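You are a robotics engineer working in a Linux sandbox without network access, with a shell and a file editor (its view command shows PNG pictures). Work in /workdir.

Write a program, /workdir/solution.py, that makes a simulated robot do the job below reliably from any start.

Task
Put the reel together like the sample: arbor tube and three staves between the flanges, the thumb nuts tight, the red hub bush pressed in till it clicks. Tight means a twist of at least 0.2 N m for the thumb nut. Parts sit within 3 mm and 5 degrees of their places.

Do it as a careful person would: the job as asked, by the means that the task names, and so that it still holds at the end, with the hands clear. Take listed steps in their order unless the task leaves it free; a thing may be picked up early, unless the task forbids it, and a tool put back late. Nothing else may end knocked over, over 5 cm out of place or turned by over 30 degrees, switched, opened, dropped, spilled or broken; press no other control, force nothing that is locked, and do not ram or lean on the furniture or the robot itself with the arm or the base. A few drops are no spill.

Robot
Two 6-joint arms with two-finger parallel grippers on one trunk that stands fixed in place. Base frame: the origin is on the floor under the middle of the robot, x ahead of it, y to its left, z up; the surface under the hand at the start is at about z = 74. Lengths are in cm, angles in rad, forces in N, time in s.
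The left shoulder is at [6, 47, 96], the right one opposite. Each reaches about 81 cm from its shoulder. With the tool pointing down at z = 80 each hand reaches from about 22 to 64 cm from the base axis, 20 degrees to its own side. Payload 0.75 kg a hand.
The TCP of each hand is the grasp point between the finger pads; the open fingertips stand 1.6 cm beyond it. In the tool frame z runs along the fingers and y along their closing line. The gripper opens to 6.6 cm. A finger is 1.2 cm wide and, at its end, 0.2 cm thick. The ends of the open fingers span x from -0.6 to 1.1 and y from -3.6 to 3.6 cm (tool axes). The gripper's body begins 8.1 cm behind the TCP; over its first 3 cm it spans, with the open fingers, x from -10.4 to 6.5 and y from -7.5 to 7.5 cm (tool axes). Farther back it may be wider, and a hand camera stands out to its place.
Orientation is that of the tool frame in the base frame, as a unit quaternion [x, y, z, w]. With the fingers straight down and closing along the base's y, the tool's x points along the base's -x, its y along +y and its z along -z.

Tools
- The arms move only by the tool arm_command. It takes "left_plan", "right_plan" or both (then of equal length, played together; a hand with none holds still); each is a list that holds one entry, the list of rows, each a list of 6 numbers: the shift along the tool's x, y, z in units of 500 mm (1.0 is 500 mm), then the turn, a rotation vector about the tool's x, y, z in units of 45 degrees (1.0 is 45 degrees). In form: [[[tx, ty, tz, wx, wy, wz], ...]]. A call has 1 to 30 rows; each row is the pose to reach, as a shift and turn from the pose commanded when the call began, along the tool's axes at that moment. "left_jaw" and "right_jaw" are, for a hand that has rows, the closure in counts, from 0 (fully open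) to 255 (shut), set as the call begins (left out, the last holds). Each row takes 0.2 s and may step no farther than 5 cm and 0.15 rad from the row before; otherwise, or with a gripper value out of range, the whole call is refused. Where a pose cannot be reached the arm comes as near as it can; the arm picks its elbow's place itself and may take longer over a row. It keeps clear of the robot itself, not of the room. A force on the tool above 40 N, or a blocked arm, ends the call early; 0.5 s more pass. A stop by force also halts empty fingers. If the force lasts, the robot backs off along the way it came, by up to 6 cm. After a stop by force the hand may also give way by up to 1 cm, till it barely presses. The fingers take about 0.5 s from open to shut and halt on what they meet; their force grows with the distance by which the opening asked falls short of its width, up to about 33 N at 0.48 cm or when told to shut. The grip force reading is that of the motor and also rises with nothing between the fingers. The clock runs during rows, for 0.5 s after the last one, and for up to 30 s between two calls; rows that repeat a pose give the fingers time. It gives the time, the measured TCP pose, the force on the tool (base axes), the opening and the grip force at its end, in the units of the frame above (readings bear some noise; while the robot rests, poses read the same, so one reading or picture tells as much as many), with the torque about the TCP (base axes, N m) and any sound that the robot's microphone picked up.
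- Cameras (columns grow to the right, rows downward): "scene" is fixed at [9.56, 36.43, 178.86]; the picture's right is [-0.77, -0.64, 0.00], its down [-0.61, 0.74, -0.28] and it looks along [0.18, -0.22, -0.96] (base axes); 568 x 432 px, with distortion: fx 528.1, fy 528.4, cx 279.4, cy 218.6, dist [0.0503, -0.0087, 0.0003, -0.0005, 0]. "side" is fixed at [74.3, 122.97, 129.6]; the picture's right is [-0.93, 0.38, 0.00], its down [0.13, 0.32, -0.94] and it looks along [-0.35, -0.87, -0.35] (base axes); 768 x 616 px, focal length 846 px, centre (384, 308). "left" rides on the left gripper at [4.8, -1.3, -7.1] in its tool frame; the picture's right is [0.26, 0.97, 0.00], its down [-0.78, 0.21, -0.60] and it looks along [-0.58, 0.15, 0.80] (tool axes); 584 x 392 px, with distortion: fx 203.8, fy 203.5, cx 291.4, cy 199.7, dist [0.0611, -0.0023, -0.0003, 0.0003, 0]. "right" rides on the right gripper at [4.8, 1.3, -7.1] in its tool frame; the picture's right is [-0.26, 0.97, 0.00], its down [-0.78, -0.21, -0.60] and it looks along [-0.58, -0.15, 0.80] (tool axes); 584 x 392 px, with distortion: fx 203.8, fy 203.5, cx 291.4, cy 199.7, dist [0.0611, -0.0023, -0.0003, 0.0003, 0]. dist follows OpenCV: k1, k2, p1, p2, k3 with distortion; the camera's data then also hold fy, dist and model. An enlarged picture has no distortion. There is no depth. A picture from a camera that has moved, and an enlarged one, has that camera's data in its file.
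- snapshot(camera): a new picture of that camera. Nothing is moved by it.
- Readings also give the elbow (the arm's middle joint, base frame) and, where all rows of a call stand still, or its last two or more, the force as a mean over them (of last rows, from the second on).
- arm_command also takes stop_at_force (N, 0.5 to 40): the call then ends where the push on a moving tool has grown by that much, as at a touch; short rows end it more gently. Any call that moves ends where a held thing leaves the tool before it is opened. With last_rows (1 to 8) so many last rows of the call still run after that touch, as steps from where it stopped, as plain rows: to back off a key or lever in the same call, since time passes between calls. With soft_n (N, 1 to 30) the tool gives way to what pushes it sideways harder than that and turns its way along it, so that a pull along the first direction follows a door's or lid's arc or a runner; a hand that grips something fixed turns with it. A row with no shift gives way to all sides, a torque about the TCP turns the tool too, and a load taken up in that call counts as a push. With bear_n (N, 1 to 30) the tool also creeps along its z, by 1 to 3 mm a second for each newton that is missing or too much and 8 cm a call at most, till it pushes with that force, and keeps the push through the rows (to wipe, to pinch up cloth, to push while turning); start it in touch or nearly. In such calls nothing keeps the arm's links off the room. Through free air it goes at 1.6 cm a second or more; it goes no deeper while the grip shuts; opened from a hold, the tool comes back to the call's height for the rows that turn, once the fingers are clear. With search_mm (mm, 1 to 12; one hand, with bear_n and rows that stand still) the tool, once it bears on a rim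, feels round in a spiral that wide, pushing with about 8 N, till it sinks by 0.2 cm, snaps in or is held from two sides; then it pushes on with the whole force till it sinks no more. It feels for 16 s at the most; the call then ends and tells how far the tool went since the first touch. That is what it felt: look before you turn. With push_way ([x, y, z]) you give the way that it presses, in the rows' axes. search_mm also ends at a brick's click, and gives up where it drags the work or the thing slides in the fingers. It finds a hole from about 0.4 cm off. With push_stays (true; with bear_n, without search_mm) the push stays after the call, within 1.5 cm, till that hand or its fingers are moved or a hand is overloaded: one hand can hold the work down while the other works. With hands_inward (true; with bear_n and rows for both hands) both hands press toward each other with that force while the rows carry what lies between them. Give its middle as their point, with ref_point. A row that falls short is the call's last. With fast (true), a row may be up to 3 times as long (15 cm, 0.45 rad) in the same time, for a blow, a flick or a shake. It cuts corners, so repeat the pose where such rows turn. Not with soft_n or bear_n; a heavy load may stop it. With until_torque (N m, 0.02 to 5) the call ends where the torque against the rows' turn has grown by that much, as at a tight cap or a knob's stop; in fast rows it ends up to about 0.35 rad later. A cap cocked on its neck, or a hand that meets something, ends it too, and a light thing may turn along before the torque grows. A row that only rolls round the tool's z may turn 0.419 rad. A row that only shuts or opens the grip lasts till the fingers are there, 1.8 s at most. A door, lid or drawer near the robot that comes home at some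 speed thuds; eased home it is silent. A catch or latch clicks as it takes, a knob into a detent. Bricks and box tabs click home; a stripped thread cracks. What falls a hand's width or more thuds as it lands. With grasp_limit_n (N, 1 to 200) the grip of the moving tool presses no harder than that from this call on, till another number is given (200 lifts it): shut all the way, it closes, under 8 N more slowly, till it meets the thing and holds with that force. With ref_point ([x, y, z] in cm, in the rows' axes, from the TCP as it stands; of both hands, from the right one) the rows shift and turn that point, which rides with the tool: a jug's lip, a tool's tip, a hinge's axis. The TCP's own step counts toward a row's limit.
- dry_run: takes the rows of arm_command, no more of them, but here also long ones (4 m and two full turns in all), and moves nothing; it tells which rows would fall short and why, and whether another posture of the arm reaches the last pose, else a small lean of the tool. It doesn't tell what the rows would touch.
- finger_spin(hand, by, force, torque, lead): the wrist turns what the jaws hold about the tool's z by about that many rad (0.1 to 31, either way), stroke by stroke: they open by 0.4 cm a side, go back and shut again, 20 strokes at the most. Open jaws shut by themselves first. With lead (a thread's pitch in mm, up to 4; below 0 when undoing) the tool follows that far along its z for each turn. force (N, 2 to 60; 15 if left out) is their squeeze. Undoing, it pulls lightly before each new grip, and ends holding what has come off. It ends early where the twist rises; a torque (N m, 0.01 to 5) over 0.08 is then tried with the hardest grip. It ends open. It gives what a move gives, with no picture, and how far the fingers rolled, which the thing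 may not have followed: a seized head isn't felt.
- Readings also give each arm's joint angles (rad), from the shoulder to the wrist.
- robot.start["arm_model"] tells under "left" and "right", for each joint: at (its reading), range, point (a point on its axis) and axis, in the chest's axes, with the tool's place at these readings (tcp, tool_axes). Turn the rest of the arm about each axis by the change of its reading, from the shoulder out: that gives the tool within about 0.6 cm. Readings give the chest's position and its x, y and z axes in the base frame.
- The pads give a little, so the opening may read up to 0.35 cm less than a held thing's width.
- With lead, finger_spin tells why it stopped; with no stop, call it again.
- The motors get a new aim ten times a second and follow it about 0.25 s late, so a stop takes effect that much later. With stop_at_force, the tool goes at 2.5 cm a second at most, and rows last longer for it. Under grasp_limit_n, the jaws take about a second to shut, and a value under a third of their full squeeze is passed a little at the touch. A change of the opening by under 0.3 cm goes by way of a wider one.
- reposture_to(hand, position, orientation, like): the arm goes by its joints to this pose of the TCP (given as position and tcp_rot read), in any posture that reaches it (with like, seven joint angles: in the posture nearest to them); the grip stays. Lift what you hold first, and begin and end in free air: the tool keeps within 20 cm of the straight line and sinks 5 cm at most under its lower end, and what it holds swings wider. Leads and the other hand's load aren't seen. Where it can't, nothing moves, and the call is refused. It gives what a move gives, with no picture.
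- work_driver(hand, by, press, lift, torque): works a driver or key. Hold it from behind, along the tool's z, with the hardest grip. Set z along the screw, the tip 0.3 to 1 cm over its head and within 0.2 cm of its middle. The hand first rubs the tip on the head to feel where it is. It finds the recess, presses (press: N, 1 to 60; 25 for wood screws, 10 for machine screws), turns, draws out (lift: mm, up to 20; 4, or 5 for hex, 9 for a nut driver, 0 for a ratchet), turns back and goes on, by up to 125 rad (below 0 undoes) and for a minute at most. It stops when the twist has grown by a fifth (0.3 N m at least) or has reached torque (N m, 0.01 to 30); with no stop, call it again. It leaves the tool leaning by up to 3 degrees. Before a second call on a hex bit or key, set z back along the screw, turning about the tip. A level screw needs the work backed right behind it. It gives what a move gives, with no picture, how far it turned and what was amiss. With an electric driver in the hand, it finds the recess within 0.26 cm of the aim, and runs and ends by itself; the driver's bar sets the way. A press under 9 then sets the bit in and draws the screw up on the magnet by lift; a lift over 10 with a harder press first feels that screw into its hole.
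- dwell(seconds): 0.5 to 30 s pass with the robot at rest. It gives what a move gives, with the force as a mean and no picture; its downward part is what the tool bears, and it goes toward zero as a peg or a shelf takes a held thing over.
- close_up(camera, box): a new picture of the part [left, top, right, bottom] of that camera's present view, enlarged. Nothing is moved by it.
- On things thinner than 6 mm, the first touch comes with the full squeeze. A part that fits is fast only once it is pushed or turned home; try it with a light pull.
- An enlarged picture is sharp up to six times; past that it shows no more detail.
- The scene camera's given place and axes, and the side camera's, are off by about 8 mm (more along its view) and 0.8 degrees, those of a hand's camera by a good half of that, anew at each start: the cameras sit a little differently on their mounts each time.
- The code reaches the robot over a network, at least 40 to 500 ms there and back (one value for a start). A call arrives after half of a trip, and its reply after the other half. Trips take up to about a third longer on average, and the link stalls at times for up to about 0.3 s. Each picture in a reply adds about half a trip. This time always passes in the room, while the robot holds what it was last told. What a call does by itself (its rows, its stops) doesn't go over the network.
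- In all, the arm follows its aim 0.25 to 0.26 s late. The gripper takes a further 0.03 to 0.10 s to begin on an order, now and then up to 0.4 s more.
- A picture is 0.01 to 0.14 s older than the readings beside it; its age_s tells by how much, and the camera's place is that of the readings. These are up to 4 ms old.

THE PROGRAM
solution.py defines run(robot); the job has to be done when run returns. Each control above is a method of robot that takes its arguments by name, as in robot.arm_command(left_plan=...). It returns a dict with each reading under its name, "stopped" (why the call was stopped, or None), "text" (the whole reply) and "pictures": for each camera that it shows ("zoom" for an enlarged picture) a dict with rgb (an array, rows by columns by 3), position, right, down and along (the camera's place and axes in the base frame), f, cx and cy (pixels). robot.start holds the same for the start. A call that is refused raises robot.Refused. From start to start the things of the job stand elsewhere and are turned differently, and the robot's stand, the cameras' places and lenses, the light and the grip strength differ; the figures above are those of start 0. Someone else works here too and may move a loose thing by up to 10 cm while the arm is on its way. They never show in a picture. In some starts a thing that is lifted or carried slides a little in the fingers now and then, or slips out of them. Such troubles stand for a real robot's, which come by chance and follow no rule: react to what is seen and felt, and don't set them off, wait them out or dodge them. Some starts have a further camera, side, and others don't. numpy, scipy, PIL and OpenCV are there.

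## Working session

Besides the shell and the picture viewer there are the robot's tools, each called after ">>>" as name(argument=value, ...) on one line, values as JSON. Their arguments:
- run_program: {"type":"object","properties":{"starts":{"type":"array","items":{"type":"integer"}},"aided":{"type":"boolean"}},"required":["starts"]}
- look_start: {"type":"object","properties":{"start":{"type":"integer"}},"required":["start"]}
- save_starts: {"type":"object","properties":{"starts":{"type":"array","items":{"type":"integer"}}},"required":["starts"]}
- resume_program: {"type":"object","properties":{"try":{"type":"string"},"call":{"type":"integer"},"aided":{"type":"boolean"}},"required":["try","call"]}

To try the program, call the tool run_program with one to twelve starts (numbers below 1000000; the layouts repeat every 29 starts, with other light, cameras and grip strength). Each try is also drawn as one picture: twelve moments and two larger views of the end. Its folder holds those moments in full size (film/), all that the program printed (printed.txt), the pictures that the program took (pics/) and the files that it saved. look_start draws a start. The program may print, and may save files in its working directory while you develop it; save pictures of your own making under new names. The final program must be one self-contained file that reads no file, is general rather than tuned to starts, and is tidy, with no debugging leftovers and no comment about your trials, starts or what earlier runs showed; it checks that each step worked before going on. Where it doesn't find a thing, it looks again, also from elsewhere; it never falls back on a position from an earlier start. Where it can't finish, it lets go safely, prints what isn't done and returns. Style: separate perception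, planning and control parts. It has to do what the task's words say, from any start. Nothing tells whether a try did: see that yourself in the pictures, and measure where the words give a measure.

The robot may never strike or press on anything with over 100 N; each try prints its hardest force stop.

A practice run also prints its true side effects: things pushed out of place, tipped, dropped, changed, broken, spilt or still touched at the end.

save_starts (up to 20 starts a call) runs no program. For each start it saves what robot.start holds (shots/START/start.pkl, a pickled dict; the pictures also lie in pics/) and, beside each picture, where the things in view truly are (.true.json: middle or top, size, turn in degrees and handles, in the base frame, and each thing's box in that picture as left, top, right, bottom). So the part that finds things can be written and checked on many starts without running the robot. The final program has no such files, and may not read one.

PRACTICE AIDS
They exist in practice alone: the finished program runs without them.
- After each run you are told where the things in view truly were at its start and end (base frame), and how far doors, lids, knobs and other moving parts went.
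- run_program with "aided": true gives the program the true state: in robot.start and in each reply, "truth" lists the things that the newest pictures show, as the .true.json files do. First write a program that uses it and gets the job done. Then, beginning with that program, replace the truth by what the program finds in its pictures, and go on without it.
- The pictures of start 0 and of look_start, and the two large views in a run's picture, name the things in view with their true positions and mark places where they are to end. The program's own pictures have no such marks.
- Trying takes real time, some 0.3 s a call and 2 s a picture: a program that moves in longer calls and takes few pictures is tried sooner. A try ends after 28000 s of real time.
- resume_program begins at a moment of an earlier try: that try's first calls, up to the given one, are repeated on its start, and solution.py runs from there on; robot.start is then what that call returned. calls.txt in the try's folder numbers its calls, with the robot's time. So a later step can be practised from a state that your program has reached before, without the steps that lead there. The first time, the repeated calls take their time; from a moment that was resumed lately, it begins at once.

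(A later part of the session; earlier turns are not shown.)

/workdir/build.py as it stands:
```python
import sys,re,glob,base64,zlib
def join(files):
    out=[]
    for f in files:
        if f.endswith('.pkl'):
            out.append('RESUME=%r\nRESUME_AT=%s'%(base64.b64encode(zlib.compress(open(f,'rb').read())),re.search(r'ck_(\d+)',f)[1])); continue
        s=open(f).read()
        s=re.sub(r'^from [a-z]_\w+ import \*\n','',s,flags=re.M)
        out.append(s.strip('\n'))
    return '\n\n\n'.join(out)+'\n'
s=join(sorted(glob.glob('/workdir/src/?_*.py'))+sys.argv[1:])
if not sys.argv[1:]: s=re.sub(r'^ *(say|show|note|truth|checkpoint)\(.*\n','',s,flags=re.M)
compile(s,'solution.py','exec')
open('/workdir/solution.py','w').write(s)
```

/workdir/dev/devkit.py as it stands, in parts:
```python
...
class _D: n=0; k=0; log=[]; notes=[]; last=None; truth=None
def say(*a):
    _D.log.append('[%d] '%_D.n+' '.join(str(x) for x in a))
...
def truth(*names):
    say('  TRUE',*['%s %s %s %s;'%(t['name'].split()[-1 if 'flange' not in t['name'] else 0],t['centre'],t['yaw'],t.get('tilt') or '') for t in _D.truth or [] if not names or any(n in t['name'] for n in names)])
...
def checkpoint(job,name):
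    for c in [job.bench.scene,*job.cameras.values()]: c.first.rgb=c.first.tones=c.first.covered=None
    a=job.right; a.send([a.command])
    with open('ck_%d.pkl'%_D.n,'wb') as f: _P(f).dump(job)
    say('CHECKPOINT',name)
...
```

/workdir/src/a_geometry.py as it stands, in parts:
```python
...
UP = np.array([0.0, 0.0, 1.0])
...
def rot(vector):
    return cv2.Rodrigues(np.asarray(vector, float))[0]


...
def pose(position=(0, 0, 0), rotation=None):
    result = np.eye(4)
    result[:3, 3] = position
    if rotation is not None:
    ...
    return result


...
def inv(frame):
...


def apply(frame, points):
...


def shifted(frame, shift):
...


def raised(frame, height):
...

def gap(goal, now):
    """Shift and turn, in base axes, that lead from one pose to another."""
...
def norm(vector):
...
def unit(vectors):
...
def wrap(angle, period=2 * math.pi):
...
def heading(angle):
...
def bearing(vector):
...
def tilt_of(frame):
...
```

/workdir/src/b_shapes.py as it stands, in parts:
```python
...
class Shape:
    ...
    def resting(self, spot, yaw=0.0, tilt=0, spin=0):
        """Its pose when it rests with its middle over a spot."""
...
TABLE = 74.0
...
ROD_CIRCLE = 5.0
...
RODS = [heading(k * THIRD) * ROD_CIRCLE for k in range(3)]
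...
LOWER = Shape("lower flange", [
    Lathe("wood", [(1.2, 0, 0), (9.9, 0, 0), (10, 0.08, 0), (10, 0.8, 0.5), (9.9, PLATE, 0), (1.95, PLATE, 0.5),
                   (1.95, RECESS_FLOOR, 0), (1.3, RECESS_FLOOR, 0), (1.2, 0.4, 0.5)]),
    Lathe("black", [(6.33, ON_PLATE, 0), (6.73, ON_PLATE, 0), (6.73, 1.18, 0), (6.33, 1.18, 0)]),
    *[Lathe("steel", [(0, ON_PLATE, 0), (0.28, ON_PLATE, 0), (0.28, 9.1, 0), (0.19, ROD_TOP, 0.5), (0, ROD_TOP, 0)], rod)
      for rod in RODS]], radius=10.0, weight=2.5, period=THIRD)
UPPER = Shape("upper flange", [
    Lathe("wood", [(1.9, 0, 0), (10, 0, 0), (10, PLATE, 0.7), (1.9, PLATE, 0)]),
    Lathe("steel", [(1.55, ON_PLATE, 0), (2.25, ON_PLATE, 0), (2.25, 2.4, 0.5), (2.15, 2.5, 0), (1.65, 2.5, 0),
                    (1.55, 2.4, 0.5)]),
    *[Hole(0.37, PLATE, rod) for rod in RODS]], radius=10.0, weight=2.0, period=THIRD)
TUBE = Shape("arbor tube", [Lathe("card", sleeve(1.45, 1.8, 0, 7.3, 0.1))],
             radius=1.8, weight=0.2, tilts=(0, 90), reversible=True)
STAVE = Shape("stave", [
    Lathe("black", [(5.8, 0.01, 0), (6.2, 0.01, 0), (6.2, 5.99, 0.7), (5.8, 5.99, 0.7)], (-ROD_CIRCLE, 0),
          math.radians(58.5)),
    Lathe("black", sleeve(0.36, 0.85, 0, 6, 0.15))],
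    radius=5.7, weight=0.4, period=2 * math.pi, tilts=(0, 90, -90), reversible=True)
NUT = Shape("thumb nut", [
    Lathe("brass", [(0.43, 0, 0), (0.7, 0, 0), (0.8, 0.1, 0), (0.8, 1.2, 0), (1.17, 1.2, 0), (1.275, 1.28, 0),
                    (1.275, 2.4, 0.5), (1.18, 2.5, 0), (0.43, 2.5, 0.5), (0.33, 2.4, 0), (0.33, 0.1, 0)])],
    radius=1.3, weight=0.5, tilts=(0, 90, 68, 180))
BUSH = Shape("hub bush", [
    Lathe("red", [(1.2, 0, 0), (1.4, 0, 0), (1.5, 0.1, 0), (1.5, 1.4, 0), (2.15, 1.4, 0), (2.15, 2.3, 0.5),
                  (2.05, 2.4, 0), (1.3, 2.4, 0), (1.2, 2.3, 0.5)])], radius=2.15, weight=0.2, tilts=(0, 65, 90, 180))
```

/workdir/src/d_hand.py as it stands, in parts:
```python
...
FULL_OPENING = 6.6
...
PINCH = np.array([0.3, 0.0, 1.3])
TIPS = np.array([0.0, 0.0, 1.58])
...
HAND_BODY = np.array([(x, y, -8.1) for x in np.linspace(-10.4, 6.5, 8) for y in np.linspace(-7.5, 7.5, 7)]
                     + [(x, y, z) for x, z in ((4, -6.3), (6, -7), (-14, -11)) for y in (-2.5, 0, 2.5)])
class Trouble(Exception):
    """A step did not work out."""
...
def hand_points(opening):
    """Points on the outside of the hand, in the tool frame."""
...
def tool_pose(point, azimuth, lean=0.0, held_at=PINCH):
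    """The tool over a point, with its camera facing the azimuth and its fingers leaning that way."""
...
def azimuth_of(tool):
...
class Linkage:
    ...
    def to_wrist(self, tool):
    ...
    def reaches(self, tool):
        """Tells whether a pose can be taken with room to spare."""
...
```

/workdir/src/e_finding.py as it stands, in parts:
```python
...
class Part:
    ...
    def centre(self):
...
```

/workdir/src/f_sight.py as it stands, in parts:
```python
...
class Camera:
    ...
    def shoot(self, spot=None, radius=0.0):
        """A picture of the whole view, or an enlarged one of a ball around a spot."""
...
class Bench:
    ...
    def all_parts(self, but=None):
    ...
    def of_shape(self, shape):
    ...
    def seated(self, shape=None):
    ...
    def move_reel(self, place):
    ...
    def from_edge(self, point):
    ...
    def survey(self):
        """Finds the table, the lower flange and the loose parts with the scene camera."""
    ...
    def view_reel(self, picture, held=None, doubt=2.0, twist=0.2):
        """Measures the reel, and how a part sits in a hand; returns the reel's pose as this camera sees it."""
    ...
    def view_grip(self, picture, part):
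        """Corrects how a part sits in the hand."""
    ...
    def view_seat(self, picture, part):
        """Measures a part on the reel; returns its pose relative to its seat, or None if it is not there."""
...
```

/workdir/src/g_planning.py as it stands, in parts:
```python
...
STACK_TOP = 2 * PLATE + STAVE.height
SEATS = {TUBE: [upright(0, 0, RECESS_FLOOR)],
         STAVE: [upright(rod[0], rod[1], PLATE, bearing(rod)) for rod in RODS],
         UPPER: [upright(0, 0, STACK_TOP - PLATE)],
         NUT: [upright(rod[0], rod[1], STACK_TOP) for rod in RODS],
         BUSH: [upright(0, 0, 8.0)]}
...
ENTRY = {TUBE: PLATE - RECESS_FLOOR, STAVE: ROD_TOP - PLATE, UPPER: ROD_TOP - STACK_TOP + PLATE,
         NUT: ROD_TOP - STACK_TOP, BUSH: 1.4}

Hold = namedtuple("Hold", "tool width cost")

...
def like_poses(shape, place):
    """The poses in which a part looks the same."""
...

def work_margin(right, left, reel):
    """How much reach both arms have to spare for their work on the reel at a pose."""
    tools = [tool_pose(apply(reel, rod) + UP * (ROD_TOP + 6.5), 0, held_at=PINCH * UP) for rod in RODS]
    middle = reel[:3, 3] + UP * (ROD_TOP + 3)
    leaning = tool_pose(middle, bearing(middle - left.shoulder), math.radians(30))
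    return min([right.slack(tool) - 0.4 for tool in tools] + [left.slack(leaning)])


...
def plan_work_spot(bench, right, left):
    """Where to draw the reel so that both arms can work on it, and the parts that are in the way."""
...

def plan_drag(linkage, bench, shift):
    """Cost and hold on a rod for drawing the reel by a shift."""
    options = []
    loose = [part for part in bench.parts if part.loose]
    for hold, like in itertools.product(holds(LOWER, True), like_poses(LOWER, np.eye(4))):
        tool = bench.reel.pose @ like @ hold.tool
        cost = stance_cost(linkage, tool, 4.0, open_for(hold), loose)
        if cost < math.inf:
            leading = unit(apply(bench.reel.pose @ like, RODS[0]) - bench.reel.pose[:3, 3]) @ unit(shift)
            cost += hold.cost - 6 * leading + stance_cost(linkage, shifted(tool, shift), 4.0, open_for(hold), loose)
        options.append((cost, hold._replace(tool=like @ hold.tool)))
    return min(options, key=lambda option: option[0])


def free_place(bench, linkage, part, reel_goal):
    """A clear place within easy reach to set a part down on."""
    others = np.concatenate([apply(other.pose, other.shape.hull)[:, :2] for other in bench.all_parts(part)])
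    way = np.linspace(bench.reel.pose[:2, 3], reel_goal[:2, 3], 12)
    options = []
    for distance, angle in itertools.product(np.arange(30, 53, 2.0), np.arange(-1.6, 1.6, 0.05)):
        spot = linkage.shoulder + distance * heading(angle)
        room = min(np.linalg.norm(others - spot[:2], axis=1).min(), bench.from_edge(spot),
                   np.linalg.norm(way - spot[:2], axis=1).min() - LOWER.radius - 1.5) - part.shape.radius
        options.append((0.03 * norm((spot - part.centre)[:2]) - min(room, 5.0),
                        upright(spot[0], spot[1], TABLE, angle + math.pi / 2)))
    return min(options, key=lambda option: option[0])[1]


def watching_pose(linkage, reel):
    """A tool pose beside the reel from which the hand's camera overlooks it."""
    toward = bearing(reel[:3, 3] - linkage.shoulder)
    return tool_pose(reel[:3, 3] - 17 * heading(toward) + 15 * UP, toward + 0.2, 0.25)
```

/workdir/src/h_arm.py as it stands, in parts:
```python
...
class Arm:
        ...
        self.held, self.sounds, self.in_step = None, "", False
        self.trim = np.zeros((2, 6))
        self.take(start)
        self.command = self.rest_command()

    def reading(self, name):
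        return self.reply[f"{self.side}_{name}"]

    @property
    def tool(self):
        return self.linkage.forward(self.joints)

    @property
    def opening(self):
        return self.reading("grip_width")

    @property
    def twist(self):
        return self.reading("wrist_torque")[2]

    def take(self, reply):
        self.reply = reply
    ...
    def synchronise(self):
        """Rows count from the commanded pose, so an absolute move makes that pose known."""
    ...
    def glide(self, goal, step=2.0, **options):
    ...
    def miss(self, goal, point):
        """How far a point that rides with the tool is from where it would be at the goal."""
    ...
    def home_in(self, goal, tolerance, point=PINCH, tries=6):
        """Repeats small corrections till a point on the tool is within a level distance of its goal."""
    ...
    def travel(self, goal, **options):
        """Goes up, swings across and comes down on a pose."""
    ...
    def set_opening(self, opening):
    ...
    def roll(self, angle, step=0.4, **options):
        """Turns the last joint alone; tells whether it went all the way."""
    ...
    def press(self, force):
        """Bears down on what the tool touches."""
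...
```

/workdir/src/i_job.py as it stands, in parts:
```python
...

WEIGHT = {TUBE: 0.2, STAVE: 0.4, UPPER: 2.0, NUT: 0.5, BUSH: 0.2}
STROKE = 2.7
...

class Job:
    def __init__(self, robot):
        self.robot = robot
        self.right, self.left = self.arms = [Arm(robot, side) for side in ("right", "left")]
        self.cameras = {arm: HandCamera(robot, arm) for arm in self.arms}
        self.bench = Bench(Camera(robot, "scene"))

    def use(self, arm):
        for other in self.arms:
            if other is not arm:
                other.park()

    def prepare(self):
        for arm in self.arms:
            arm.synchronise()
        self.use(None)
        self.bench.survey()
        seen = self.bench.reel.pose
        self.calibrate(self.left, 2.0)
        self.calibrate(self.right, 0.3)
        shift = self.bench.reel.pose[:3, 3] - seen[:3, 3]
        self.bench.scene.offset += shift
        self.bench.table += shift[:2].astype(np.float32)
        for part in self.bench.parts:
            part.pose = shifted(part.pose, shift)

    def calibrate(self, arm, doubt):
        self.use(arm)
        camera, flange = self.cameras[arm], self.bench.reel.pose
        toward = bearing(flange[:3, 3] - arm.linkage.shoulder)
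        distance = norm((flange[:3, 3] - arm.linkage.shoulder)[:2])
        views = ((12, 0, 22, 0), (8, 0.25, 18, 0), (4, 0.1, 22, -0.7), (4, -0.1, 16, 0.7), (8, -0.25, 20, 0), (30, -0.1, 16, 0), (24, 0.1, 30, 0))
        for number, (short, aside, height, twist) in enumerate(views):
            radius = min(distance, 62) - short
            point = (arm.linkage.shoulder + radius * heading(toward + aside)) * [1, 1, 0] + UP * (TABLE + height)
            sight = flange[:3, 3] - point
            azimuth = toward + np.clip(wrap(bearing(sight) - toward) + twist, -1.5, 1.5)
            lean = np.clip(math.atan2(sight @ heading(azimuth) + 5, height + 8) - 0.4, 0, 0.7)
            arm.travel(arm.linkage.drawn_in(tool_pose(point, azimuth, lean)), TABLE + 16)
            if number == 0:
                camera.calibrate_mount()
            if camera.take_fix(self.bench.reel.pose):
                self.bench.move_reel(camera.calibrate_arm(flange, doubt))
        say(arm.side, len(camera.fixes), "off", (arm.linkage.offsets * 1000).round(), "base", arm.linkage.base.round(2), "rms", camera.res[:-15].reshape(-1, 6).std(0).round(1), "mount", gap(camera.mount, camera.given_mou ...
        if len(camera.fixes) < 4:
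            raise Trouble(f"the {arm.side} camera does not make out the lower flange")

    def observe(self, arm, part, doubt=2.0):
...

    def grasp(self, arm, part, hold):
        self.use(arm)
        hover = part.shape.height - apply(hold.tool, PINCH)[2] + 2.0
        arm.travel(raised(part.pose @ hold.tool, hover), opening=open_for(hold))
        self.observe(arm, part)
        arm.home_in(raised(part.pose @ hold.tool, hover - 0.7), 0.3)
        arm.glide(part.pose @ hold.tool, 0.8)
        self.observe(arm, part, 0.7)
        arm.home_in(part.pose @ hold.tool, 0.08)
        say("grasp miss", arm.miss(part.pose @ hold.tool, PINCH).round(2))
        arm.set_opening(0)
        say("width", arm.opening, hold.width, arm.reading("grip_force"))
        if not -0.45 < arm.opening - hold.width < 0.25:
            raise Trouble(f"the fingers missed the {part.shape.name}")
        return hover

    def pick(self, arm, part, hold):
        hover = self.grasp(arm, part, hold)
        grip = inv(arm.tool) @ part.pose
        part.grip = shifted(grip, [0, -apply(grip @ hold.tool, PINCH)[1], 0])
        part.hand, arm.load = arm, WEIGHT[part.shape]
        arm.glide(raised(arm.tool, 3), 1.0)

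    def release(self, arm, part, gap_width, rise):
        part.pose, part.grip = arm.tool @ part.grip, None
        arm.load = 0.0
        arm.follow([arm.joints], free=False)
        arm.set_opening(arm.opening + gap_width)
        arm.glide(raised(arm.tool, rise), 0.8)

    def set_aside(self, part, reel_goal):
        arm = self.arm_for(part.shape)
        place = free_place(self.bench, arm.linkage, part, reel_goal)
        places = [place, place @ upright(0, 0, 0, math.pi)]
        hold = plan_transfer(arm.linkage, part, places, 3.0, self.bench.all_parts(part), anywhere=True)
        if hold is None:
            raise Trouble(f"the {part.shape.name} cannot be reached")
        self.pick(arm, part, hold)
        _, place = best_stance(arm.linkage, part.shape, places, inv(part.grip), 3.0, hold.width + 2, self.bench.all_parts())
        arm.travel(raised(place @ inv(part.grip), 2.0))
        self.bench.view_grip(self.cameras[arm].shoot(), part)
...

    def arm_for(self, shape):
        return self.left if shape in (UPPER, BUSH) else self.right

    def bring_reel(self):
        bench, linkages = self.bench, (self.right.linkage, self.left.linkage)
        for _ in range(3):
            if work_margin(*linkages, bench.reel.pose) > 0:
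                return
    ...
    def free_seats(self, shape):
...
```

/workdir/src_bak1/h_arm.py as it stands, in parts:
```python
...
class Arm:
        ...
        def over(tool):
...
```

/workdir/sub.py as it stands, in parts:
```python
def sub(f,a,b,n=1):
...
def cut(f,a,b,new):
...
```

```bash
cd /workdir && grep -c "lifted_clear" src/h_arm.py && cat > /tmp/e.py <<'E'
import sys; sys.path.insert(0,'/workdir')
from sub import *
cut('src/g_planning.py','Hold = namedtuple','def work_margin','''Hold = namedtuple("Hold", "tool width cost opening")


def leaning(point, azimuths, width, leans, cost=0.0, held_at=PINCH, play=2.2):
    """Holds on one point of a part, from several sides and at several leans in degrees."""
    return [Hold(tool_pose(np.array(point, float), azimuth, math.radians(lean), held_at), width, cost,
                 min(width + play, FULL_OPENING)) for azimuth in azimuths for lean in leans]


def fitting_holds(shape):
    """Ways to hold a part for putting it on the reel, with the tool's pose in the part's frame."""
    leans = (0, 8, 16, 24, 32)
    if shape is STAVE:
        return leaning((0.175, 0, 4.4), (-math.pi / 2, math.pi / 2), 2.05, leans + (-10,))
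    if shape is UPPER:
        return leaning(UP * 1.65, np.arange(8) * math.pi / 12, 4.5, leans)
    if shape is NUT:
        return leaning(UP * 1.0, [0], 2.55, [0], held_at=PINCH * UP)
    return leaning(UP * {TUBE: 5.6, BUSH: 1.75}[shape], [0], 2 * shape.radius, leans)


def moving_holds(shape):
    """Ways to hold a part for moving it on the table or turning it over."""
    leans, all_round = range(0, 49, 8), range(-180, 180, 6)
    if shape is UPPER:
        return leaning(UP * 1.65, np.arange(8) * math.pi / 12, 4.5, leans)
    if shape is not STAVE:
        return leaning(UP * {TUBE: 5.4, NUT: 1.8, BUSH: 1.85}[shape], [0], 2 * shape.radius, all_round)
    holds = leaning((0.175, 0, 4.4), (-math.pi / 2, math.pi / 2), 2.05, leans)
    for angle in (-0.85, -0.55, 0.55, 0.85):
        on_wall = 6 * heading(angle) + (-ROD_CIRCLE, 0, 4.0)
        holds += leaning(on_wall, (angle - math.pi / 2, angle + math.pi / 2), 0.4, leans, 5.0)
    for sense, azimuth in ((1, 0), (-1, math.pi)):
        holds += leaning((-0.05, 0, 4.4), [azimuth], 1.7, sense * np.arange(36, 91, 6), 2.0, play=1.3)
    for sense, lean in itertools.product((1, -1), range(-140, -39, 10)):
        across = pose((0.45, 0, 3), rot((sense * math.pi / 2, 0, 0)))
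        holds += [Hold(across @ tool_pose(np.zeros(3), 0, math.radians(lean)) @ turned, 6.0, 2.0, FULL_OPENING)
                  for turned in [np.eye(4)]]
    return holds


def clearance(points, parts):
    return min([part.shape.distance(apply(inv(part.pose), points)).min()
                for part in parts if norm(part.centre - points[0]) < 32] + [5.0])


def stance_cost(linkage, tool, lift, opening, obstacles):
    """How awkward it is to come down on a tool pose from a height; infinite where it cannot be done."""
    if tool[2, 2] > -0.5 or abs(tool[2, 1]) > 0.25:
        return math.inf
    slack = min(linkage.slack(tool), linkage.slack(raised(tool, lift)))
    if slack < 0 or apply(tool, HAND_BODY)[:, 2].min() < TABLE + 1.2:
        return math.inf
    room = clearance(apply(tool, hand_points(opening)), obstacles)
    if room < 0.3 or not linkage.reaches(tool):
        return math.inf
    twist = wrap(azimuth_of(tool) - bearing(linkage.to_wrist(tool)))
    lean = -math.asin(tool[2, 0])
    return (0.5 * twist ** 2 + 3 * max(lean, -2 * lean) + 30 * abs(tool[2, 1]) + 4 * max(2 - room, 0)
            + 0.3 * max(3 - slack, 0))


def best_stance(linkage, shape, places, tool_in_part, lift, opening, obstacles):
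    """Cost and part pose of the easiest way to stand over any of the places with a given hold."""
    options = [(stance_cost(linkage, like @ tool_in_part, lift, opening, obstacles), like)
               for place in places for like in shape.like_poses(place)]
    return min(options, key=lambda option: option[0])


def plan_transfer(linkage, part, holds, places, lift, obstacles):
    """The best of the holds for taking a part to one of the places, or None."""
    best, best_cost = None, math.inf
    loose = [other for other in obstacles if other.loose and other.shape is not LOWER]
    picks = [(*best_stance(linkage, part.shape, [part.pose], hold.tool, 4.0, hold.opening, obstacles), hold) for hold in holds]
    for cost, like, hold in sorted(picks, key=lambda pick: pick[0]):
        if hold.cost + cost < best_cost:
            cost += hold.cost + best_stance(linkage, part.shape, places, hold.tool, lift + 0.5, hold.width + 1, loose)[0]
            if cost < best_cost:
                best, best_cost = hold._replace(tool=inv(part.pose) @ like @ hold.tool), cost
    return best


''')
sub('src/g_planning.py','''        holds += [Hold(across @ tool_pose(np.zeros(3), 0, math.radians(lean)) @ turned, 6.0, 2.0, FULL_OPENING)
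                  for turned in [np.eye(4)]]
''','''        holds.append(Hold(across @ tool_pose(np.zeros(3), 0, math.radians(lean)), 6.0, 2.0, FULL_OPENING))
''')
sub('src/g_planning.py','''    leaning = tool_pose(middle, bearing(middle - left.shoulder), math.radians(30))
    return min([right.slack(tool) - 0.4 for tool in tools] + [left.slack(leaning)])''','''    slanted = tool_pose(middle, bearing(middle - left.shoulder), math.radians(30))
    return min([right.slack(tool) - 0.4 for tool in tools] + [left.slack(slanted)])''')
cut('src/g_planning.py','def plan_drag','def watching_pose','''def plan_drag(linkage, bench, shift):
    """Cost and hold for drawing the reel by a shift: on the end of a rod, or on the nut that sits there."""
    options = []
    loose = [part for part in bench.parts if part.loose]
    for rod in RODS:
        height, width = (8.5 if bench.seated(UPPER) else 7.9), 0.58
        if any(norm(nut.seat[:2, 3] - rod[:2]) < 1 for nut in bench.seated(NUT)):
            height, width = STACK_TOP + 1.8, 2.55
        leading = unit(bench.reel.pose[:3, :3] @ rod) @ unit(shift)
        for hold in leaning(rod + UP * height, np.arange(24) * math.pi / 12, width, range(0, 57, 8), play=1.6):
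            tool = bench.reel.pose @ hold.tool
            cost = stance_cost(linkage, tool, 4.0, hold.opening, loose + bench.seated(UPPER))
            if cost < math.inf:
                cost += stance_cost(linkage, shifted(tool, shift), 4.0, hold.opening, loose) - 6 * leading
            options.append((cost, hold))
    return min(options, key=lambda option: option[0])


def free_spot(bench, part, mover, user, reel_goal):
    """A clear spot on the table that one arm can bring a part to, as handy as may be for the arm that will use it."""
    others = np.concatenate([apply(other.pose, other.shape.hull)[:, :2] for other in bench.all_parts(part)])
    way = np.linspace(bench.reel.pose[:2, 3], reel_goal[:2, 3], 12)
    discs = np.r_[way, [other.centre[:2] for other in bench.all_parts(part) if other.shape in (LOWER, UPPER)]]
    options = []
    for distance, angle in itertools.product(np.arange(36, 63, 2.0), np.arange(-1.6, 1.6, 0.05)):
        spot = (mover.shoulder + distance * heading(angle)) * [1, 1, 0] + UP * TABLE
        room = min(np.linalg.norm(others - spot[:2], axis=1).min(), bench.from_edge(spot),
                   np.linalg.norm(discs - spot[:2], axis=1).min() - LOWER.radius - 1.5) - part.shape.radius
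        far = max(norm((spot - user.shoulder)[:2]) - 52, 0)
        wanted = 5.0 if part.standing else 10.0
        options.append((0.03 * norm(spot - part.centre) + 0.7 * far - min(room, wanted) + 20 * max(1.5 - room, 0), spot))
    return min(options, key=lambda option: option[0])[1]


def places_at(shape, spot, linkage, tilt):
    """Poses in which to put a part down; one that lies is to point its top at the shoulder."""
    away = bearing(spot - linkage.shoulder)
    if tilt:
        return [shape.resting(spot, away + math.pi + turn, tilt) for turn in (-1.2, -0.8, 0.8, 1.2)]
    turns = (0, 0.4, -0.4, math.pi, math.pi + 0.4, math.pi - 0.4) if shape is STAVE else (0,)
    return [shape.resting(spot, away + math.pi / 2 + turn) for turn in turns]


def plan_move(bench, part, mover, user, reel_goal):
    """Hold and places for one move that leaves a part handier than it is, or None."""
    shape, spot = part.shape, free_spot(bench, part, mover, user, reel_goal)
    for tilt in shape.tilts:
        places = places_at(shape, spot, user, tilt)
        hold = plan_transfer(mover, part, moving_holds(shape), places, 3.0, bench.all_parts(part))
        if hold:
            return hold, places
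    return None


''')
sub('src/e_finding.py','''    @property
    def loose(self):''','''    @property
    def standing(self):
        return (abs(self.pose[2, 2]) if self.shape.reversible else self.pose[2, 2]) > 0.95

    @property
    def loose(self):''')
cut('src/i_job.py','WEIGHT = ','class Job','''ORDER = ((TUBE, 1), (STAVE, 3), (UPPER, 1), (NUT, 3), (BUSH, 1))
STROKE = 2.7
TIGHT = 0.36


''')
sub('src/i_job.py','''        for arm in self.arms:
            arm.synchronise()
''','')
sub('src/i_job.py','azimuth, lean)), TABLE + 16)','azimuth, lean)))')
cut('src/i_job.py','    def grasp(',None,'''    def grasp(self, arm, part, hold):
        self.use(arm)
        top = apply(part.pose, part.shape.hull)[:, 2].max()
        hover = max(top - apply(part.pose @ hold.tool, PINCH)[2], 0.8) + 2.0
        arm.travel(raised(part.pose @ hold.tool, hover), opening=hold.opening)
        self.observe(arm, part)
        arm.home_in(raised(part.pose @ hold.tool, hover - 0.7), (hold.opening - hold.width) / 7)
        arm.glide(part.pose @ hold.tool, 0.8)
        self.observe(arm, part, 0.7)
        arm.home_in(part.pose @ hold.tool, 0.08)
        say("grasp miss", arm.miss(part.pose @ hold.tool, PINCH).round(2))
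        arm.set_opening(0)
        say("width", arm.opening, hold.width, arm.reading("grip_force"))
        if not -0.5 < arm.opening - hold.width < 0.3 or arm.opening < 0.15:
            raise Trouble(f"the fingers missed the {part.shape.name}")

    def pick(self, arm, part, hold):
        self.grasp(arm, part, hold)
        grip = inv(arm.tool) @ part.pose
        part.grip = shifted(grip, [0, -apply(grip @ hold.tool, PINCH)[1], 0])
        part.hand, arm.held = arm, part
        arm.glide(raised(arm.tool, 3), 1.0)

    def release(self, arm, play):
        """Takes the push off, opens the fingers a little and draws them up."""
        part, arm.held = arm.held, None
        if part:
            part.pose, part.grip = arm.tool @ part.grip, None
        arm.press(0)
        arm.set_opening(arm.opening + play)
        arm.glide(raised(arm.tool, 4.5), 0.8)

    def put_down(self, part, places):
        arm = part.hand
        cost, place = best_stance(arm.linkage, part.shape, places, inv(part.grip), 2.0, arm.opening + 1, self.bench.all_parts())
        if cost == math.inf:
            raise Trouble(f"there is no room to put the {part.shape.name} down")
        arm.travel(raised(place @ inv(part.grip), 2.0))
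        self.bench.view_grip(self.cameras[arm].shoot(), part)
        arm.glide(raised(place @ inv(part.grip), -0.1), 0.4, free=False)
        self.release(arm, 1.4)
        part.pose = place

    def set_aside(self, part, reel_goal):
        """Moves a loose part to where it is out of the way and handier."""
        user = self.arm_for(part.shape)
        for arm in (user, self.other(user)):
            plan = plan_move(self.bench, part, arm.linkage, user.linkage, reel_goal)
            if plan:
                self.pick(arm, part, plan[0])
                self.put_down(part, plan[1])
                self.observe(arm, part)
                return
        raise Trouble(f"the {part.shape.name} cannot be reached")

    def drag_reel(self, goal):
        bench = self.bench
        for arm, share in itertools.product(self.arms, (1.0, 0.5)):
            shift = share * (goal[:3, 3] - bench.reel.pose[:3, 3]) * [1, 1, 0]
            cost, hold = plan_drag(arm.linkage, bench, shift)
            if cost < math.inf:
                self.grasp(arm, bench.reel, hold)
                grip = inv(arm.tool) @ bench.reel.pose
                arm.glide(shifted(arm.tool, shift), 0.7, free=False)
                bench.move_reel(arm.tool @ grip)
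                self.release(arm, 1.6)
                bench.view_reel(self.cameras[arm].shoot(), doubt=3.0, twist=1.05)
                return
        raise Trouble("the reel cannot be reached")

    def bring_reel(self):
        """Draws the reel to where both arms can work on it."""
        linkages = (self.right.linkage, self.left.linkage)
        for _ in range(4):
            if work_margin(*linkages, self.bench.reel.pose) > 0:
                return
            goal, blockers = plan_work_spot(self.bench, *linkages)
            say("work spot", goal[:2, 3], [p.shape.name for p in blockers])
            for part in blockers:
                self.set_aside(part, goal)
            self.drag_reel(goal)
        raise Trouble("the reel did not come within reach")

    def fetch(self, shape):
        """Picks up a loose part in a hold that suits its seat."""
        bench, arm = self.bench, self.arm_for(shape)
        for _ in range(5):
            places = [bench.reel.pose @ seat for seat in free_seats(bench, shape)]
            parts = sorted((part for part in bench.of_shape(shape) if part.loose),
                           key=lambda part: norm(part.centre - arm.linkage.shoulder))
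            if not parts:
                raise Trouble(f"no loose {shape.name} is to be seen")
            for part in parts:
                hold = plan_transfer(arm.linkage, part, fitting_holds(shape), places, ENTRY[shape] + 1.2, bench.all_parts(part))
                if hold:
                    self.pick(arm, part, hold)
                    return part
            self.set_aside(parts[0], bench.reel.pose)
        raise Trouble(f"there is no way to take the {shape.name} to the reel")

    def insert(self, part):
        """Takes a held part to a free seat and starts it there; returns the seat and the tool's pose at it."""
        bench, shape, arm = self.bench, part.shape, part.hand
        camera = self.cameras[arm]
        if shape is UPPER:
            camera = self.cameras[self.right]
            self.right.travel(watching_pose(self.right.linkage, bench.reel.pose), opening=FULL_OPENING)
            spot = bench.reel.centre + 5 * UP
            fixed = bench.view_reel(camera.shoot(spot, 13))

        def look(doubt):
            if shape is not UPPER:
                return bench.view_reel(camera.shoot(), part, doubt) @ seat @ inv(part.grip)
            bench.view_grip(camera.shoot(spot, 13), part)
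            return fixed @ seat @ inv(part.grip)

        loose = [other for other in bench.parts if other.loose]
        places = [bench.reel.pose @ seat for seat in free_seats(bench, shape)]
        cost, place = best_stance(arm.linkage, shape, places, inv(part.grip), 0.0, arm.opening, loose)
        if cost == math.inf:
            raise Trouble(f"the {shape.name} cannot be brought to its seat")
        seat = inv(bench.reel.pose) @ place
        arm.travel(raised(place @ inv(part.grip), ENTRY[shape] + 2.2))
        nose = apply(inv(seat), apply(seat, shape.middle) - shape.middle)
        arm.home_in(raised(look(2.0), ENTRY[shape] + 0.8), 0.15, apply(part.grip, nose))
        for attempt in range(10):
            home = shifted(look(0.5), heading(2.4 * attempt) * 0.03 * max(attempt - 2, 0))
            tip = apply(part.grip, nose)
            arm.home_in(raised(home, ENTRY[shape] + 0.35), 0.06, tip)
            say("over", arm.miss(raised(home, ENTRY[shape]), tip).round(2))
            arm.glide(raised(home, ENTRY[shape] - 0.8), 0.2, free=False)
            say("down", arm.miss(raised(home, ENTRY[shape]), tip).round(2), arm.reading("wrist_force"))
            home = look(0.5)
            short = -arm.miss(home, apply(part.grip, nose))
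            say("seen", shape.name, (short - UP * ENTRY[shape]).round(2), gap(arm.tool, home)[3:].round(3))
            if short[2] < ENTRY[shape] - 0.3 and tilt_of(arm.tool @ inv(home)) < 0.06 and norm(short[:2]) < 0.35:
                return seat, home
            arm.glide(raised(arm.tool, 0.9), 0.3)
        raise Trouble(f"the {shape.name} does not go in")

    def set_in(self, part):
        """Lowers a held part onto its seat, lets go and checks how it sits."""
        arm = part.hand
        arm.sounds = ""
        seat, home = self.insert(part)
        arm.glide(raised(home, -0.3), 0.4, free=False)
        say("home", arm.miss(home, part.grip[:3, 3]).round(2), arm.reading("wrist_force"))
        part.fast = part.shape is not BUSH or self.press_till_click(arm, (8, 14, 20))
        self.release(arm, 0.9)
        part.seat = seat
        off = self.bench.view_seat(self.cameras[arm].shoot(), part)

    def press_till_click(self, arm, forces):
        for force in forces:
            arm.press(force)
            say("press", force, apply(arm.tool, TIPS).round(2), arm.reading("wrist_force"), arm.opening)
            if "snap" in arm.sounds or "click" in arm.sounds:
                return True
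        return False

    def centre_on(self, part, height, tolerance):
        """Brings the right hand's axis over a part on the reel, the fingertips a height over its seat."""
        arm = self.right
        reel = self.bench.view_reel(self.cameras[arm].shoot(), doubt=1.0)
        goal = tool_pose(apply(reel @ part.seat, UP * height), azimuth_of(arm.tool), held_at=TIPS)
        say("centre", arm.miss(goal, TIPS).round(2))
        arm.home_in(goal, tolerance, TIPS)

    def start_nut(self, nut):
        arm = self.right
        seat, home = self.insert(nut)
        arm.glide(raised(home, 0.2), 0.2, free=False)
        nut.seat, nut.grip, arm.held = seat, None, None
        self.run_down(nut)

    def run_down(self, nut):
        """Spins a gripped nut down its rod, stroke by stroke, till the twist rises."""
        arm = self.right
        for stroke in range(12):
            if abs(arm.opening - 2.4) > 0.35:
                raise Trouble("the fingers missed the thumb nut")
            if not arm.roll(STROKE - arm.joints[5], 0.3, until_torque=0.1) and stroke > 3:
                break
            say("stroke", arm.twist, arm.opening, arm.reading("wrist_force"))
            arm.roll(-STROKE - arm.joints[5], opening=3.6)
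            self.centre_on(nut, 1.0, 0.16)
            truth('nut')
            arm.set_opening(0)
        arm.synchronise()
        self.release(arm, 0.9)
        self.bench.view_seat(self.cameras[arm].shoot(), nut)

    def take_nut(self, nut, before):
        """Grips a nut deep in the fingers, turned so far short of where they have most room beside the hub."""
        arm = self.right
        self.use(arm)
        toward = bearing(nut.centre - arm.linkage.shoulder)
        azimuth = toward + wrap(bearing(nut.centre - self.bench.reel.centre) - toward, math.pi) + before
        arm.travel(tool_pose(apply(nut.pose, UP * 4.8), azimuth, held_at=TIPS), opening=3.6)
        for height in (3.6, 1.3, 0.4):
            self.centre_on(nut, height, 0.1)
        arm.set_opening(0)

    def press_home(self, bush):
        arm = self.right
        self.use(arm)
        toward = bearing(bush.centre - arm.linkage.shoulder)
        arm.travel(tool_pose(apply(bush.pose, UP * 6.0), toward, held_at=TIPS), opening=3.1)
        self.centre_on(bush, 4.0, 0.08)
        arm.sounds = ""
        arm.glide(raised(arm.tool, -1.8), 0.3, free=False)
        bush.fast = self.press_till_click(arm, (8, 14, 20, 26))
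        self.release(arm, 0.0)

    def recover(self):
        for arm in self.arms:
            if arm.held:
                if arm.opening > 0.15:
                    raise RuntimeError("held")
                arm.held.grip, arm.held = None, None
            if arm.opening < 5:
                arm.set_opening(arm.opening + 1.0)
        self.use(None)
        self.bench.survey()

    def fit_part(self, shape):
        for _ in range(3):
            try:
                self.bring_reel()
                part = self.fetch(shape)
                if shape is NUT:
                    self.start_nut(part)
                else:
                    self.set_in(part)
                return
            except Trouble as trouble:
                say("TROUBLE", trouble)
                self.recover()
        raise RuntimeError("gave up")
''')
sub('src/i_job.py','''    def use(self, arm):''','''    def arm_for(self, shape):
        return self.left if shape in (UPPER, BUSH) else self.right

    def other(self, arm):
        return self.left if arm is self.right else self.right

    def use(self, arm):''')
sub('src/g_planning.py','def work_margin','''def free_seats(bench, shape):
    taken = [part.seat[:2, 3] for part in bench.seated(shape)]
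    return [seat for seat in SEATS[shape] if all(norm(seat[:2, 3] - other) > 2 for other in taken)]


def work_margin''')
E
python /tmp/e.py && cat > dev/m2.py <<'E'
def main(robot,job):
    arm=job.right; cam=job.cameras[arm]; bench=job.bench
    for a in job.arms: a.held,a.sounds,a.in_step=None,"",True
    while len(bench.seated(NUT))<3: job.fit_part(NUT)
    checkpoint(job,'snug')
    def tr(): 
        cam.shoot(); u=[t for t in _D.truth if 'upper' in t['name']][0]; n=min([t for t in _D.truth if 'nut' in t['name']],key=lambda t:norm(t['centre']-nut.centre))
        return u['yaw'],(n['yaw']-u['yaw']+180)%360-180
    for rnd in range(2):
      for nut in bench.seated(NUT):
        job.take_nut(nut,0.65); say('NUT w',arm.opening,tr()); arm.press(10); out=[]
        for k in range(7):
            arm.roll(.18); out.append((arm.twist,arm.opening,apply(arm.tool,TIPS)[2]-nut.pose[2,3],arm.reading('wrist_force')[2],*tr()))
            if abs(out[-1][4]-out[0][4])>6: break
        say('OUT\n',np.array(out).T)
        job.release(arm,1.1); bench.view_reel(cam.shoot())
    checkpoint(job,'tight')
E
python build.py dev/devkit.py dev/m2.py runs/022_start3/ck_259.pkl
```

```text
4
```

>>> resume_program(try="022_start3", call=259, aided=true)

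```text
start 3: the program ran to its end; ended at 1189 s after 401 calls; force stops 0; side effects: none; picture: runs/025_start3/film.png
truly, at the start (base frame, cm): lower reel flange middle [53.5, 1.4, 78.6], turned -104.0 degrees; arbor tube middle [45.8, -16.2, 77.6], turned -71.0 degrees; upper reel flange middle [49.5, 32.7, 75.3], turned -83.0 degrees; barrel stave middle [66.8, -18.3, 77.0], turned -92.0 degrees; barrel stave middle [50.9, -24.5, 77.0], turned -116.0 degrees; barrel stave middle [46.4, -32.2, 77.0], turned -95.0 degrees; hub bush middle [37.0, 8.9, 75.2], turned -90.0 degrees; thumb nut middle [36.2, -9.9, 75.2], turned 173.0 degrees; thumb nut middle [39.2, -26.9, 75.2], turned -32.0 degrees; thumb nut middle [38.6, -37.7, 75.2], turned -139.0 degrees
truly, at the end (base frame, cm): lower reel flange middle [41.6, -13.2, 78.6], turned -132.0 degrees; arbor tube middle [41.6, -13.2, 78.0], turned -83.0 degrees; upper reel flange middle [41.6, -13.2, 82.1], turned 109.0 degrees; barrel stave middle [42.5, -8.7, 77.9], turned 79.0 degrees; barrel stave middle [37.3, -14.7, 77.9], turned -162.0 degrees; barrel stave middle [45.1, -16.2, 77.9], turned -42.0 degrees; hub bush middle [37.0, 8.9, 75.2], turned -90.0 degrees; thumb nut middle [36.8, -14.8, 83.0], turned 37.0 degrees; thumb nut middle [45.3, -16.5, 83.0], turned -168.0 degrees; thumb nut middle [42.6, -8.3, 83.0], turned 126.0 degrees
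[660] CHECKPOINT tight
```

```bash
cd /workdir && cat > L <<'E'
#!/bin/bash
# L [run-dir] : log of the newest run
d=${1:-$(ls -d /workdir/runs/* | tail -1)}; echo $d; sed 's/ sd \[[^]]*\]//; s/  */ /g' $d/log.txt | cut -c1-170
E
./L | grep -v ' reel 0\|grip 0\|TRUE\|centre\|stroke\|refresh'
```

```text
/workdir/runs/025_start3
[270] grasp miss [ 0.07 -0.03 0.07]
[271] width 2.46 2.55 21.0
[279] over [-0. 0.03 -0.42]
[280] down [-0.09 -0.14 0.67] [1.2, 0.8, -4.6]
[281] seen thumb nut [-0. 0.04 -0.74] [ 0.007 -0.011 0.004]
[318] STOP arm_command stopped in row 13 (right hand): the torque grew by the amount asked; the commanded pose is now the measured one
[319] sync right True [-0.05 -0.04 0.01 -0. 0. 0. ]
[323] v17 seat thumb nut 0.95 [-0.009 0.008 0.117 -0.003 -0.013 0. ]
[329] grasp miss [-0.01 -0.04 0.03]
[330] width 2.45 2.55 21.6
[341] over [-0.03 -0.02 -0.37]
[342] down [-0.07 -0.05 0.69] [-1.0, -0.5, -1.6]
[343] seen thumb nut [-0.03 0.04 -0.76] [ 0.003 -0.007 -0.002]
[383] STOP arm_command stopped in row 13 (right hand): the torque grew by the amount asked; the commanded pose is now the measured one
[384] sync right True [-0.04 -0.04 -0. -0. 0. 0.01]
[388] v34 seat thumb nut 0.90 [-0.042 0.003 0.133 0.006 -0.017 -0. ]
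[388] work spot [ 42. -10.] []
[393] grasp miss [0.05 0.01 0.08]
[394] width 2.5 2.55 20.4
[405] grasp miss [-0.02 0.02 0.04]
[406] width 2.47 2.55 20.6
[415] over [ 0.02 -0.02 -0.38]
[416] down [ 0.01 -0.07 0.72] [0.2, 0.2, -2.1]
[417] seen thumb nut [-0.08 0.04 -0.71] [ 0.011 -0.012 -0.005]
[454] STOP arm_command stopped in row 14 (right hand): the torque grew by the amount asked; the commanded pose is now the measured one
[455] sync right True [-0. -0.01 0.01 -0. -0. 0. ]
[459] v54 seat thumb nut 0.94 [-0.047 -0.013 0.076 0.002 -0.006 -0. ]
[460] CHECKPOINT snug
[472] NUT w 2.38 (120.0, 99.0)
[487] OUT
 [[ 0.25 0.35 0.24 0.3 0.43 0.4 0.42 ]
 [ 2.37 2.35 2.26 2.26 2.26 2.26 2.27 ]
 [ 0.258 0.239 0.129 0.079 0.078 0.079 0.054]
 [ 6.9 6.6 5.4 9.4 10.3 9.6 6.7 ]
 [120. 120. 120. 120. 120. 120. 118. ]
 [ 89. 82. 81. 74. 64. 54. 47. ]]
[503] NUT w 2.33 (118.0, -13.0)
[518] OUT
 [[ 0.34 0.47 0.5 0.36 0.25 0.06 0.21 ]
 [ 2.27 2.28 2.32 2.22 2.21 2.03 1.86 ]
 [ 0.177 0.188 0.141 0.137 0.129 0.108 0.108]
 [ 9.2 6.9 10.7 11.7 12.9 12.9 9.1 ]
 [118. 118. 118. 118. 118. 119. 119. ]
 [-14. -23. -26. -27. -27. -28. -28. ]]
[538] NUT w 2.32 (117.0, 148.0)
[553] OUT
 [[ 0.35 0.44 0.29 0.31 0.35 0.4 0.48 ]
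 [ 2.32 2.32 2.3 2.27 2.21 2.22 2.26 ]
 [ 0.272 0.243 0.084 0.094 0.065 0.075 0.075]
 [ 8.3 7.6 7.1 7.4 9.7 6.7 8.8 ]
 [117. 117. 117. 117. 117. 116. 115. ]
 [139. 131. 131. 128. 125. 119. 113. ]]
[572] NUT w 2.43 (116.0, 46.0)
[587] OUT
 [[ 0.46 0.37 0.29 0.35 0.39 0.42 0.53 ]
 [ 2.3 2.33 2.27 2.26 2.26 2.26 2.26 ]
 [ 0.224 0.192 0.135 0.065 0.065 0.067 0.067]
 [ 6.5 6.6 5.6 6.5 5.7 6.5 7.9 ]
 [116. 116. 115. 115. 114. 113. 113. ]
 [ 46. 46. 46. 45. 36. 27. 18. ]]
[606] NUT w 2.33 (113.0, -27.0)
[621] OUT
 [[ 0.3 0.29 0.38 0.41 0.54 0.43 0.54 ]
 [ 2.32 2.22 2.23 2.23 2.19 2.19 2.2 ]
 [ 0.214 0.128 0.107 0.128 0.128 0.128 0.127]
 [ 5.8 7. 6.6 7.1 10.1 10.3 8.5 ]
 [113. 113. 113. 113. 112. 111. 109. ]
 [-27. -27. -36. -46. -54. -63. -71. ]]
[640] NUT w 2.45 (109.0, 114.0)
[655] OUT
 [[ 0.46 0.3 0.33 0.39 0.38 0.4 0.39 ]
 [ 2.35 2.33 2.24 2.25 2.25 2.3 2.27 ]
 [ 0.205 0.181 0.053 0.054 0.045 0.046 0.037]
 [ 5.1 7.6 7.2 8.9 9.2 6.3 5.6 ]
 [109. 109. 109. 109. 109. 109. 109. ]
 [113. 113. 113. 104. 97. 89. 83. ]]
[660] CHECKPOINT tight
```

```bash
cd /workdir && cat > dev/m2.py <<'E'
def main(robot,job):
    arm=job.right; cam=job.cameras[arm]; bench=job.bench
    def tr(): 
        cam.shoot(); u=[t for t in _D.truth if 'upper' in t['name']][0]; n=min([t for t in _D.truth if 'nut' in t['name']],key=lambda t:norm(t['centre']-nut.centre))
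        return u['yaw'],(n['yaw']-u['yaw']+180)%360-180
    for rnd in range(2):
      for nut in bench.seated(NUT):
        job.take_nut(nut,0.4 if rnd==0 else -0.3); say('NUT w',arm.opening,tr()); arm.press(8 if rnd==0 else 5); out=[]
        for k in range(8 if rnd==0 else 12):
            arm.roll(.12 if rnd==0 else -0.025 if k<6 else -0.1); out.append((arm.twist,arm.opening,apply(arm.tool,TIPS)[2]-nut.pose[2,3],*tr()))
            if rnd==0 and arm.twist>0.42: break
        say('OUT\n',np.array(out).T.round(2))
        job.release(arm,1.1); bench.view_reel(cam.shoot())
E
python build.py dev/devkit.py dev/m2.py runs/025_start3/ck_460.pkl
```

```text
(no output)
```

>>> resume_program(try="025_start3", call=460, aided=true)

```text
start 3: the program ran to its end; ended at 1168 s after 186 calls; force stops 0; side effects: none; picture: runs/026_start3/film.png
truly, at the start (base frame, cm): lower reel flange middle [53.5, 1.4, 78.6], turned -104.0 degrees; arbor tube middle [45.8, -16.2, 77.6], turned -71.0 degrees; upper reel flange middle [49.5, 32.7, 75.3], turned -83.0 degrees; barrel stave middle [66.8, -18.3, 77.0], turned -92.0 degrees; barrel stave middle [50.9, -24.5, 77.0], turned -116.0 degrees; barrel stave middle [46.4, -32.2, 77.0], turned -95.0 degrees; hub bush middle [37.0, 8.9, 75.2], turned -90.0 degrees; thumb nut middle [36.2, -9.9, 75.2], turned 173.0 degrees; thumb nut middle [39.2, -26.9, 75.2], turned -32.0 degrees; thumb nut middle [38.6, -37.7, 75.2], turned -139.0 degrees
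truly, at the end (base frame, cm): lower reel flange middle [41.9, -12.5, 78.6], turned -120.0 degrees; arbor tube middle [41.9, -12.5, 78.0], turned -72.0 degrees; upper reel flange middle [41.9, -12.5, 82.1], turned 120.0 degrees; barrel stave middle [41.9, -7.8, 77.9], turned 90.0 degrees; barrel stave middle [45.9, -14.7, 77.9], turned -31.0 degrees; hub bush middle [37.0, 8.9, 75.2], turned -90.0 degrees; thumb nut middle [37.5, -14.9, 83.0], turned 137.0 degrees; thumb nut middle [46.2, -15.0, 83.0], turned -66.0 degrees; thumb nut middle [41.9, -7.5, 83.0], turned -125.0 degrees; sample reel middle [86.8, 0.5, 79.3], turned -90.0 degrees
[646] v24 reel 0.80 [-0.058  0.008 -0.001  0.003  0.002 -0.002] sd [0.026 0.022 0.024 0.003 0.003 0.008] [0.74, 0.85, 0.61, 0.0, 0.0, 0.0, 0.88, 0.0, 0.94]
```

```bash
cd /workdir && ./L | grep -v ' reel 0\|grip 0\|TRUE\|centre\|stroke\|refresh'
```

```text
/workdir/runs/026_start3
[472] NUT w 2.27 (120.0, 98.0)
[481] OUT
 [[ 0.22 0.3 0.36 0.48]
 [ 2.26 2.26 2.26 2.27]
 [ 0.24 0.24 0.25 0.23]
 [120. 120. 120. 119. ]
 [ 92. 85. 79. 74. ]]
[496] NUT w 2.47 (119.0, -14.0)
[501] OUT
 [[ 0.33 0.43]
 [ 2.37 2.37]
 [ 0.27 0.26]
 [119. 119. ]
 [-16. -21. ]]
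[517] NUT w 2.5 (119.0, 148.0)
[526] OUT
 [[ 0.22 0.3 0.39 0.49]
 [ 2.28 2.3 2.28 2.28]
 [ 0.24 0.24 0.21 0.2 ]
 [119. 119. 118. 118. ]
 [147. 142. 140. 134. ]]
[541] NUT w 2.36 (119.0, 74.0)
[566] OUT
 [[ -0.29 -0.4 -0.39 -0.34 -0.31 -0.27 -0.22 -0.15 -0.11 -0.11 -0.07 -0.08]
 [ 2.36 2.36 2.36 2.36 2.36 2.36 2.36 2.36 2.36 2.36 2.36 2.36]
 [ 0.24 0.23 0.23 0.24 0.23 0.23 0.23 0.24 0.24 0.24 0.24 0.24]
 [119. 119. 119. 119. 119. 119. 119. 119. 119. 119. 119. 119. ]
 [ 74. 75. 77. 78. 79. 81. 87. 92. 98. 104. 110. 115. ]]
[579] NUT w 2.35 (119.0, -21.0)
[604] OUT
 [[ -0.37 -0.31 -0.37 -0.26 -0.37 -0.36 -0.3 -0.25 -0.2 -0.16 -0.12 -0.1 ]
 [ 2.35 2.33 2.33 2.36 2.36 2.36 2.36 2.36 2.36 2.35 2.35 2.35]
 [ 0.28 0.28 0.27 0.27 0.26 0.26 0.26 0.26 0.26 0.27 0.27 0.27]
 [119. 119. 119. 120. 120. 120. 120. 120. 120. 120. 120. 120. ]
 [-21. -20. -20. -20. -19. -18. -12. -6. -1. 5. 11. 17. ]]
[617] NUT w 2.36 (120.0, 133.0)
[642] OUT
 [[ -0.4 -0.35 -0.36 -0.34 -0.34 -0.3 -0.29 -0.15 -0.17 -0.13 -0.09 -0.08]
 [ 2.36 2.36 2.36 2.36 2.36 2.36 2.36 2.36 2.36 2.36 2.36 2.36]
 [ 0.22 0.21 0.21 0.21 0.21 0.21 0.21 0.21 0.21 0.21 0.21 0.21]
 [120. 120. 120. 120. 120. 120. 120. 120. 120. 120. 120. 120. ]
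 [133. 135. 136. 137. 139. 140. 146. 152. 157. 163. 169. 174. ]]
```

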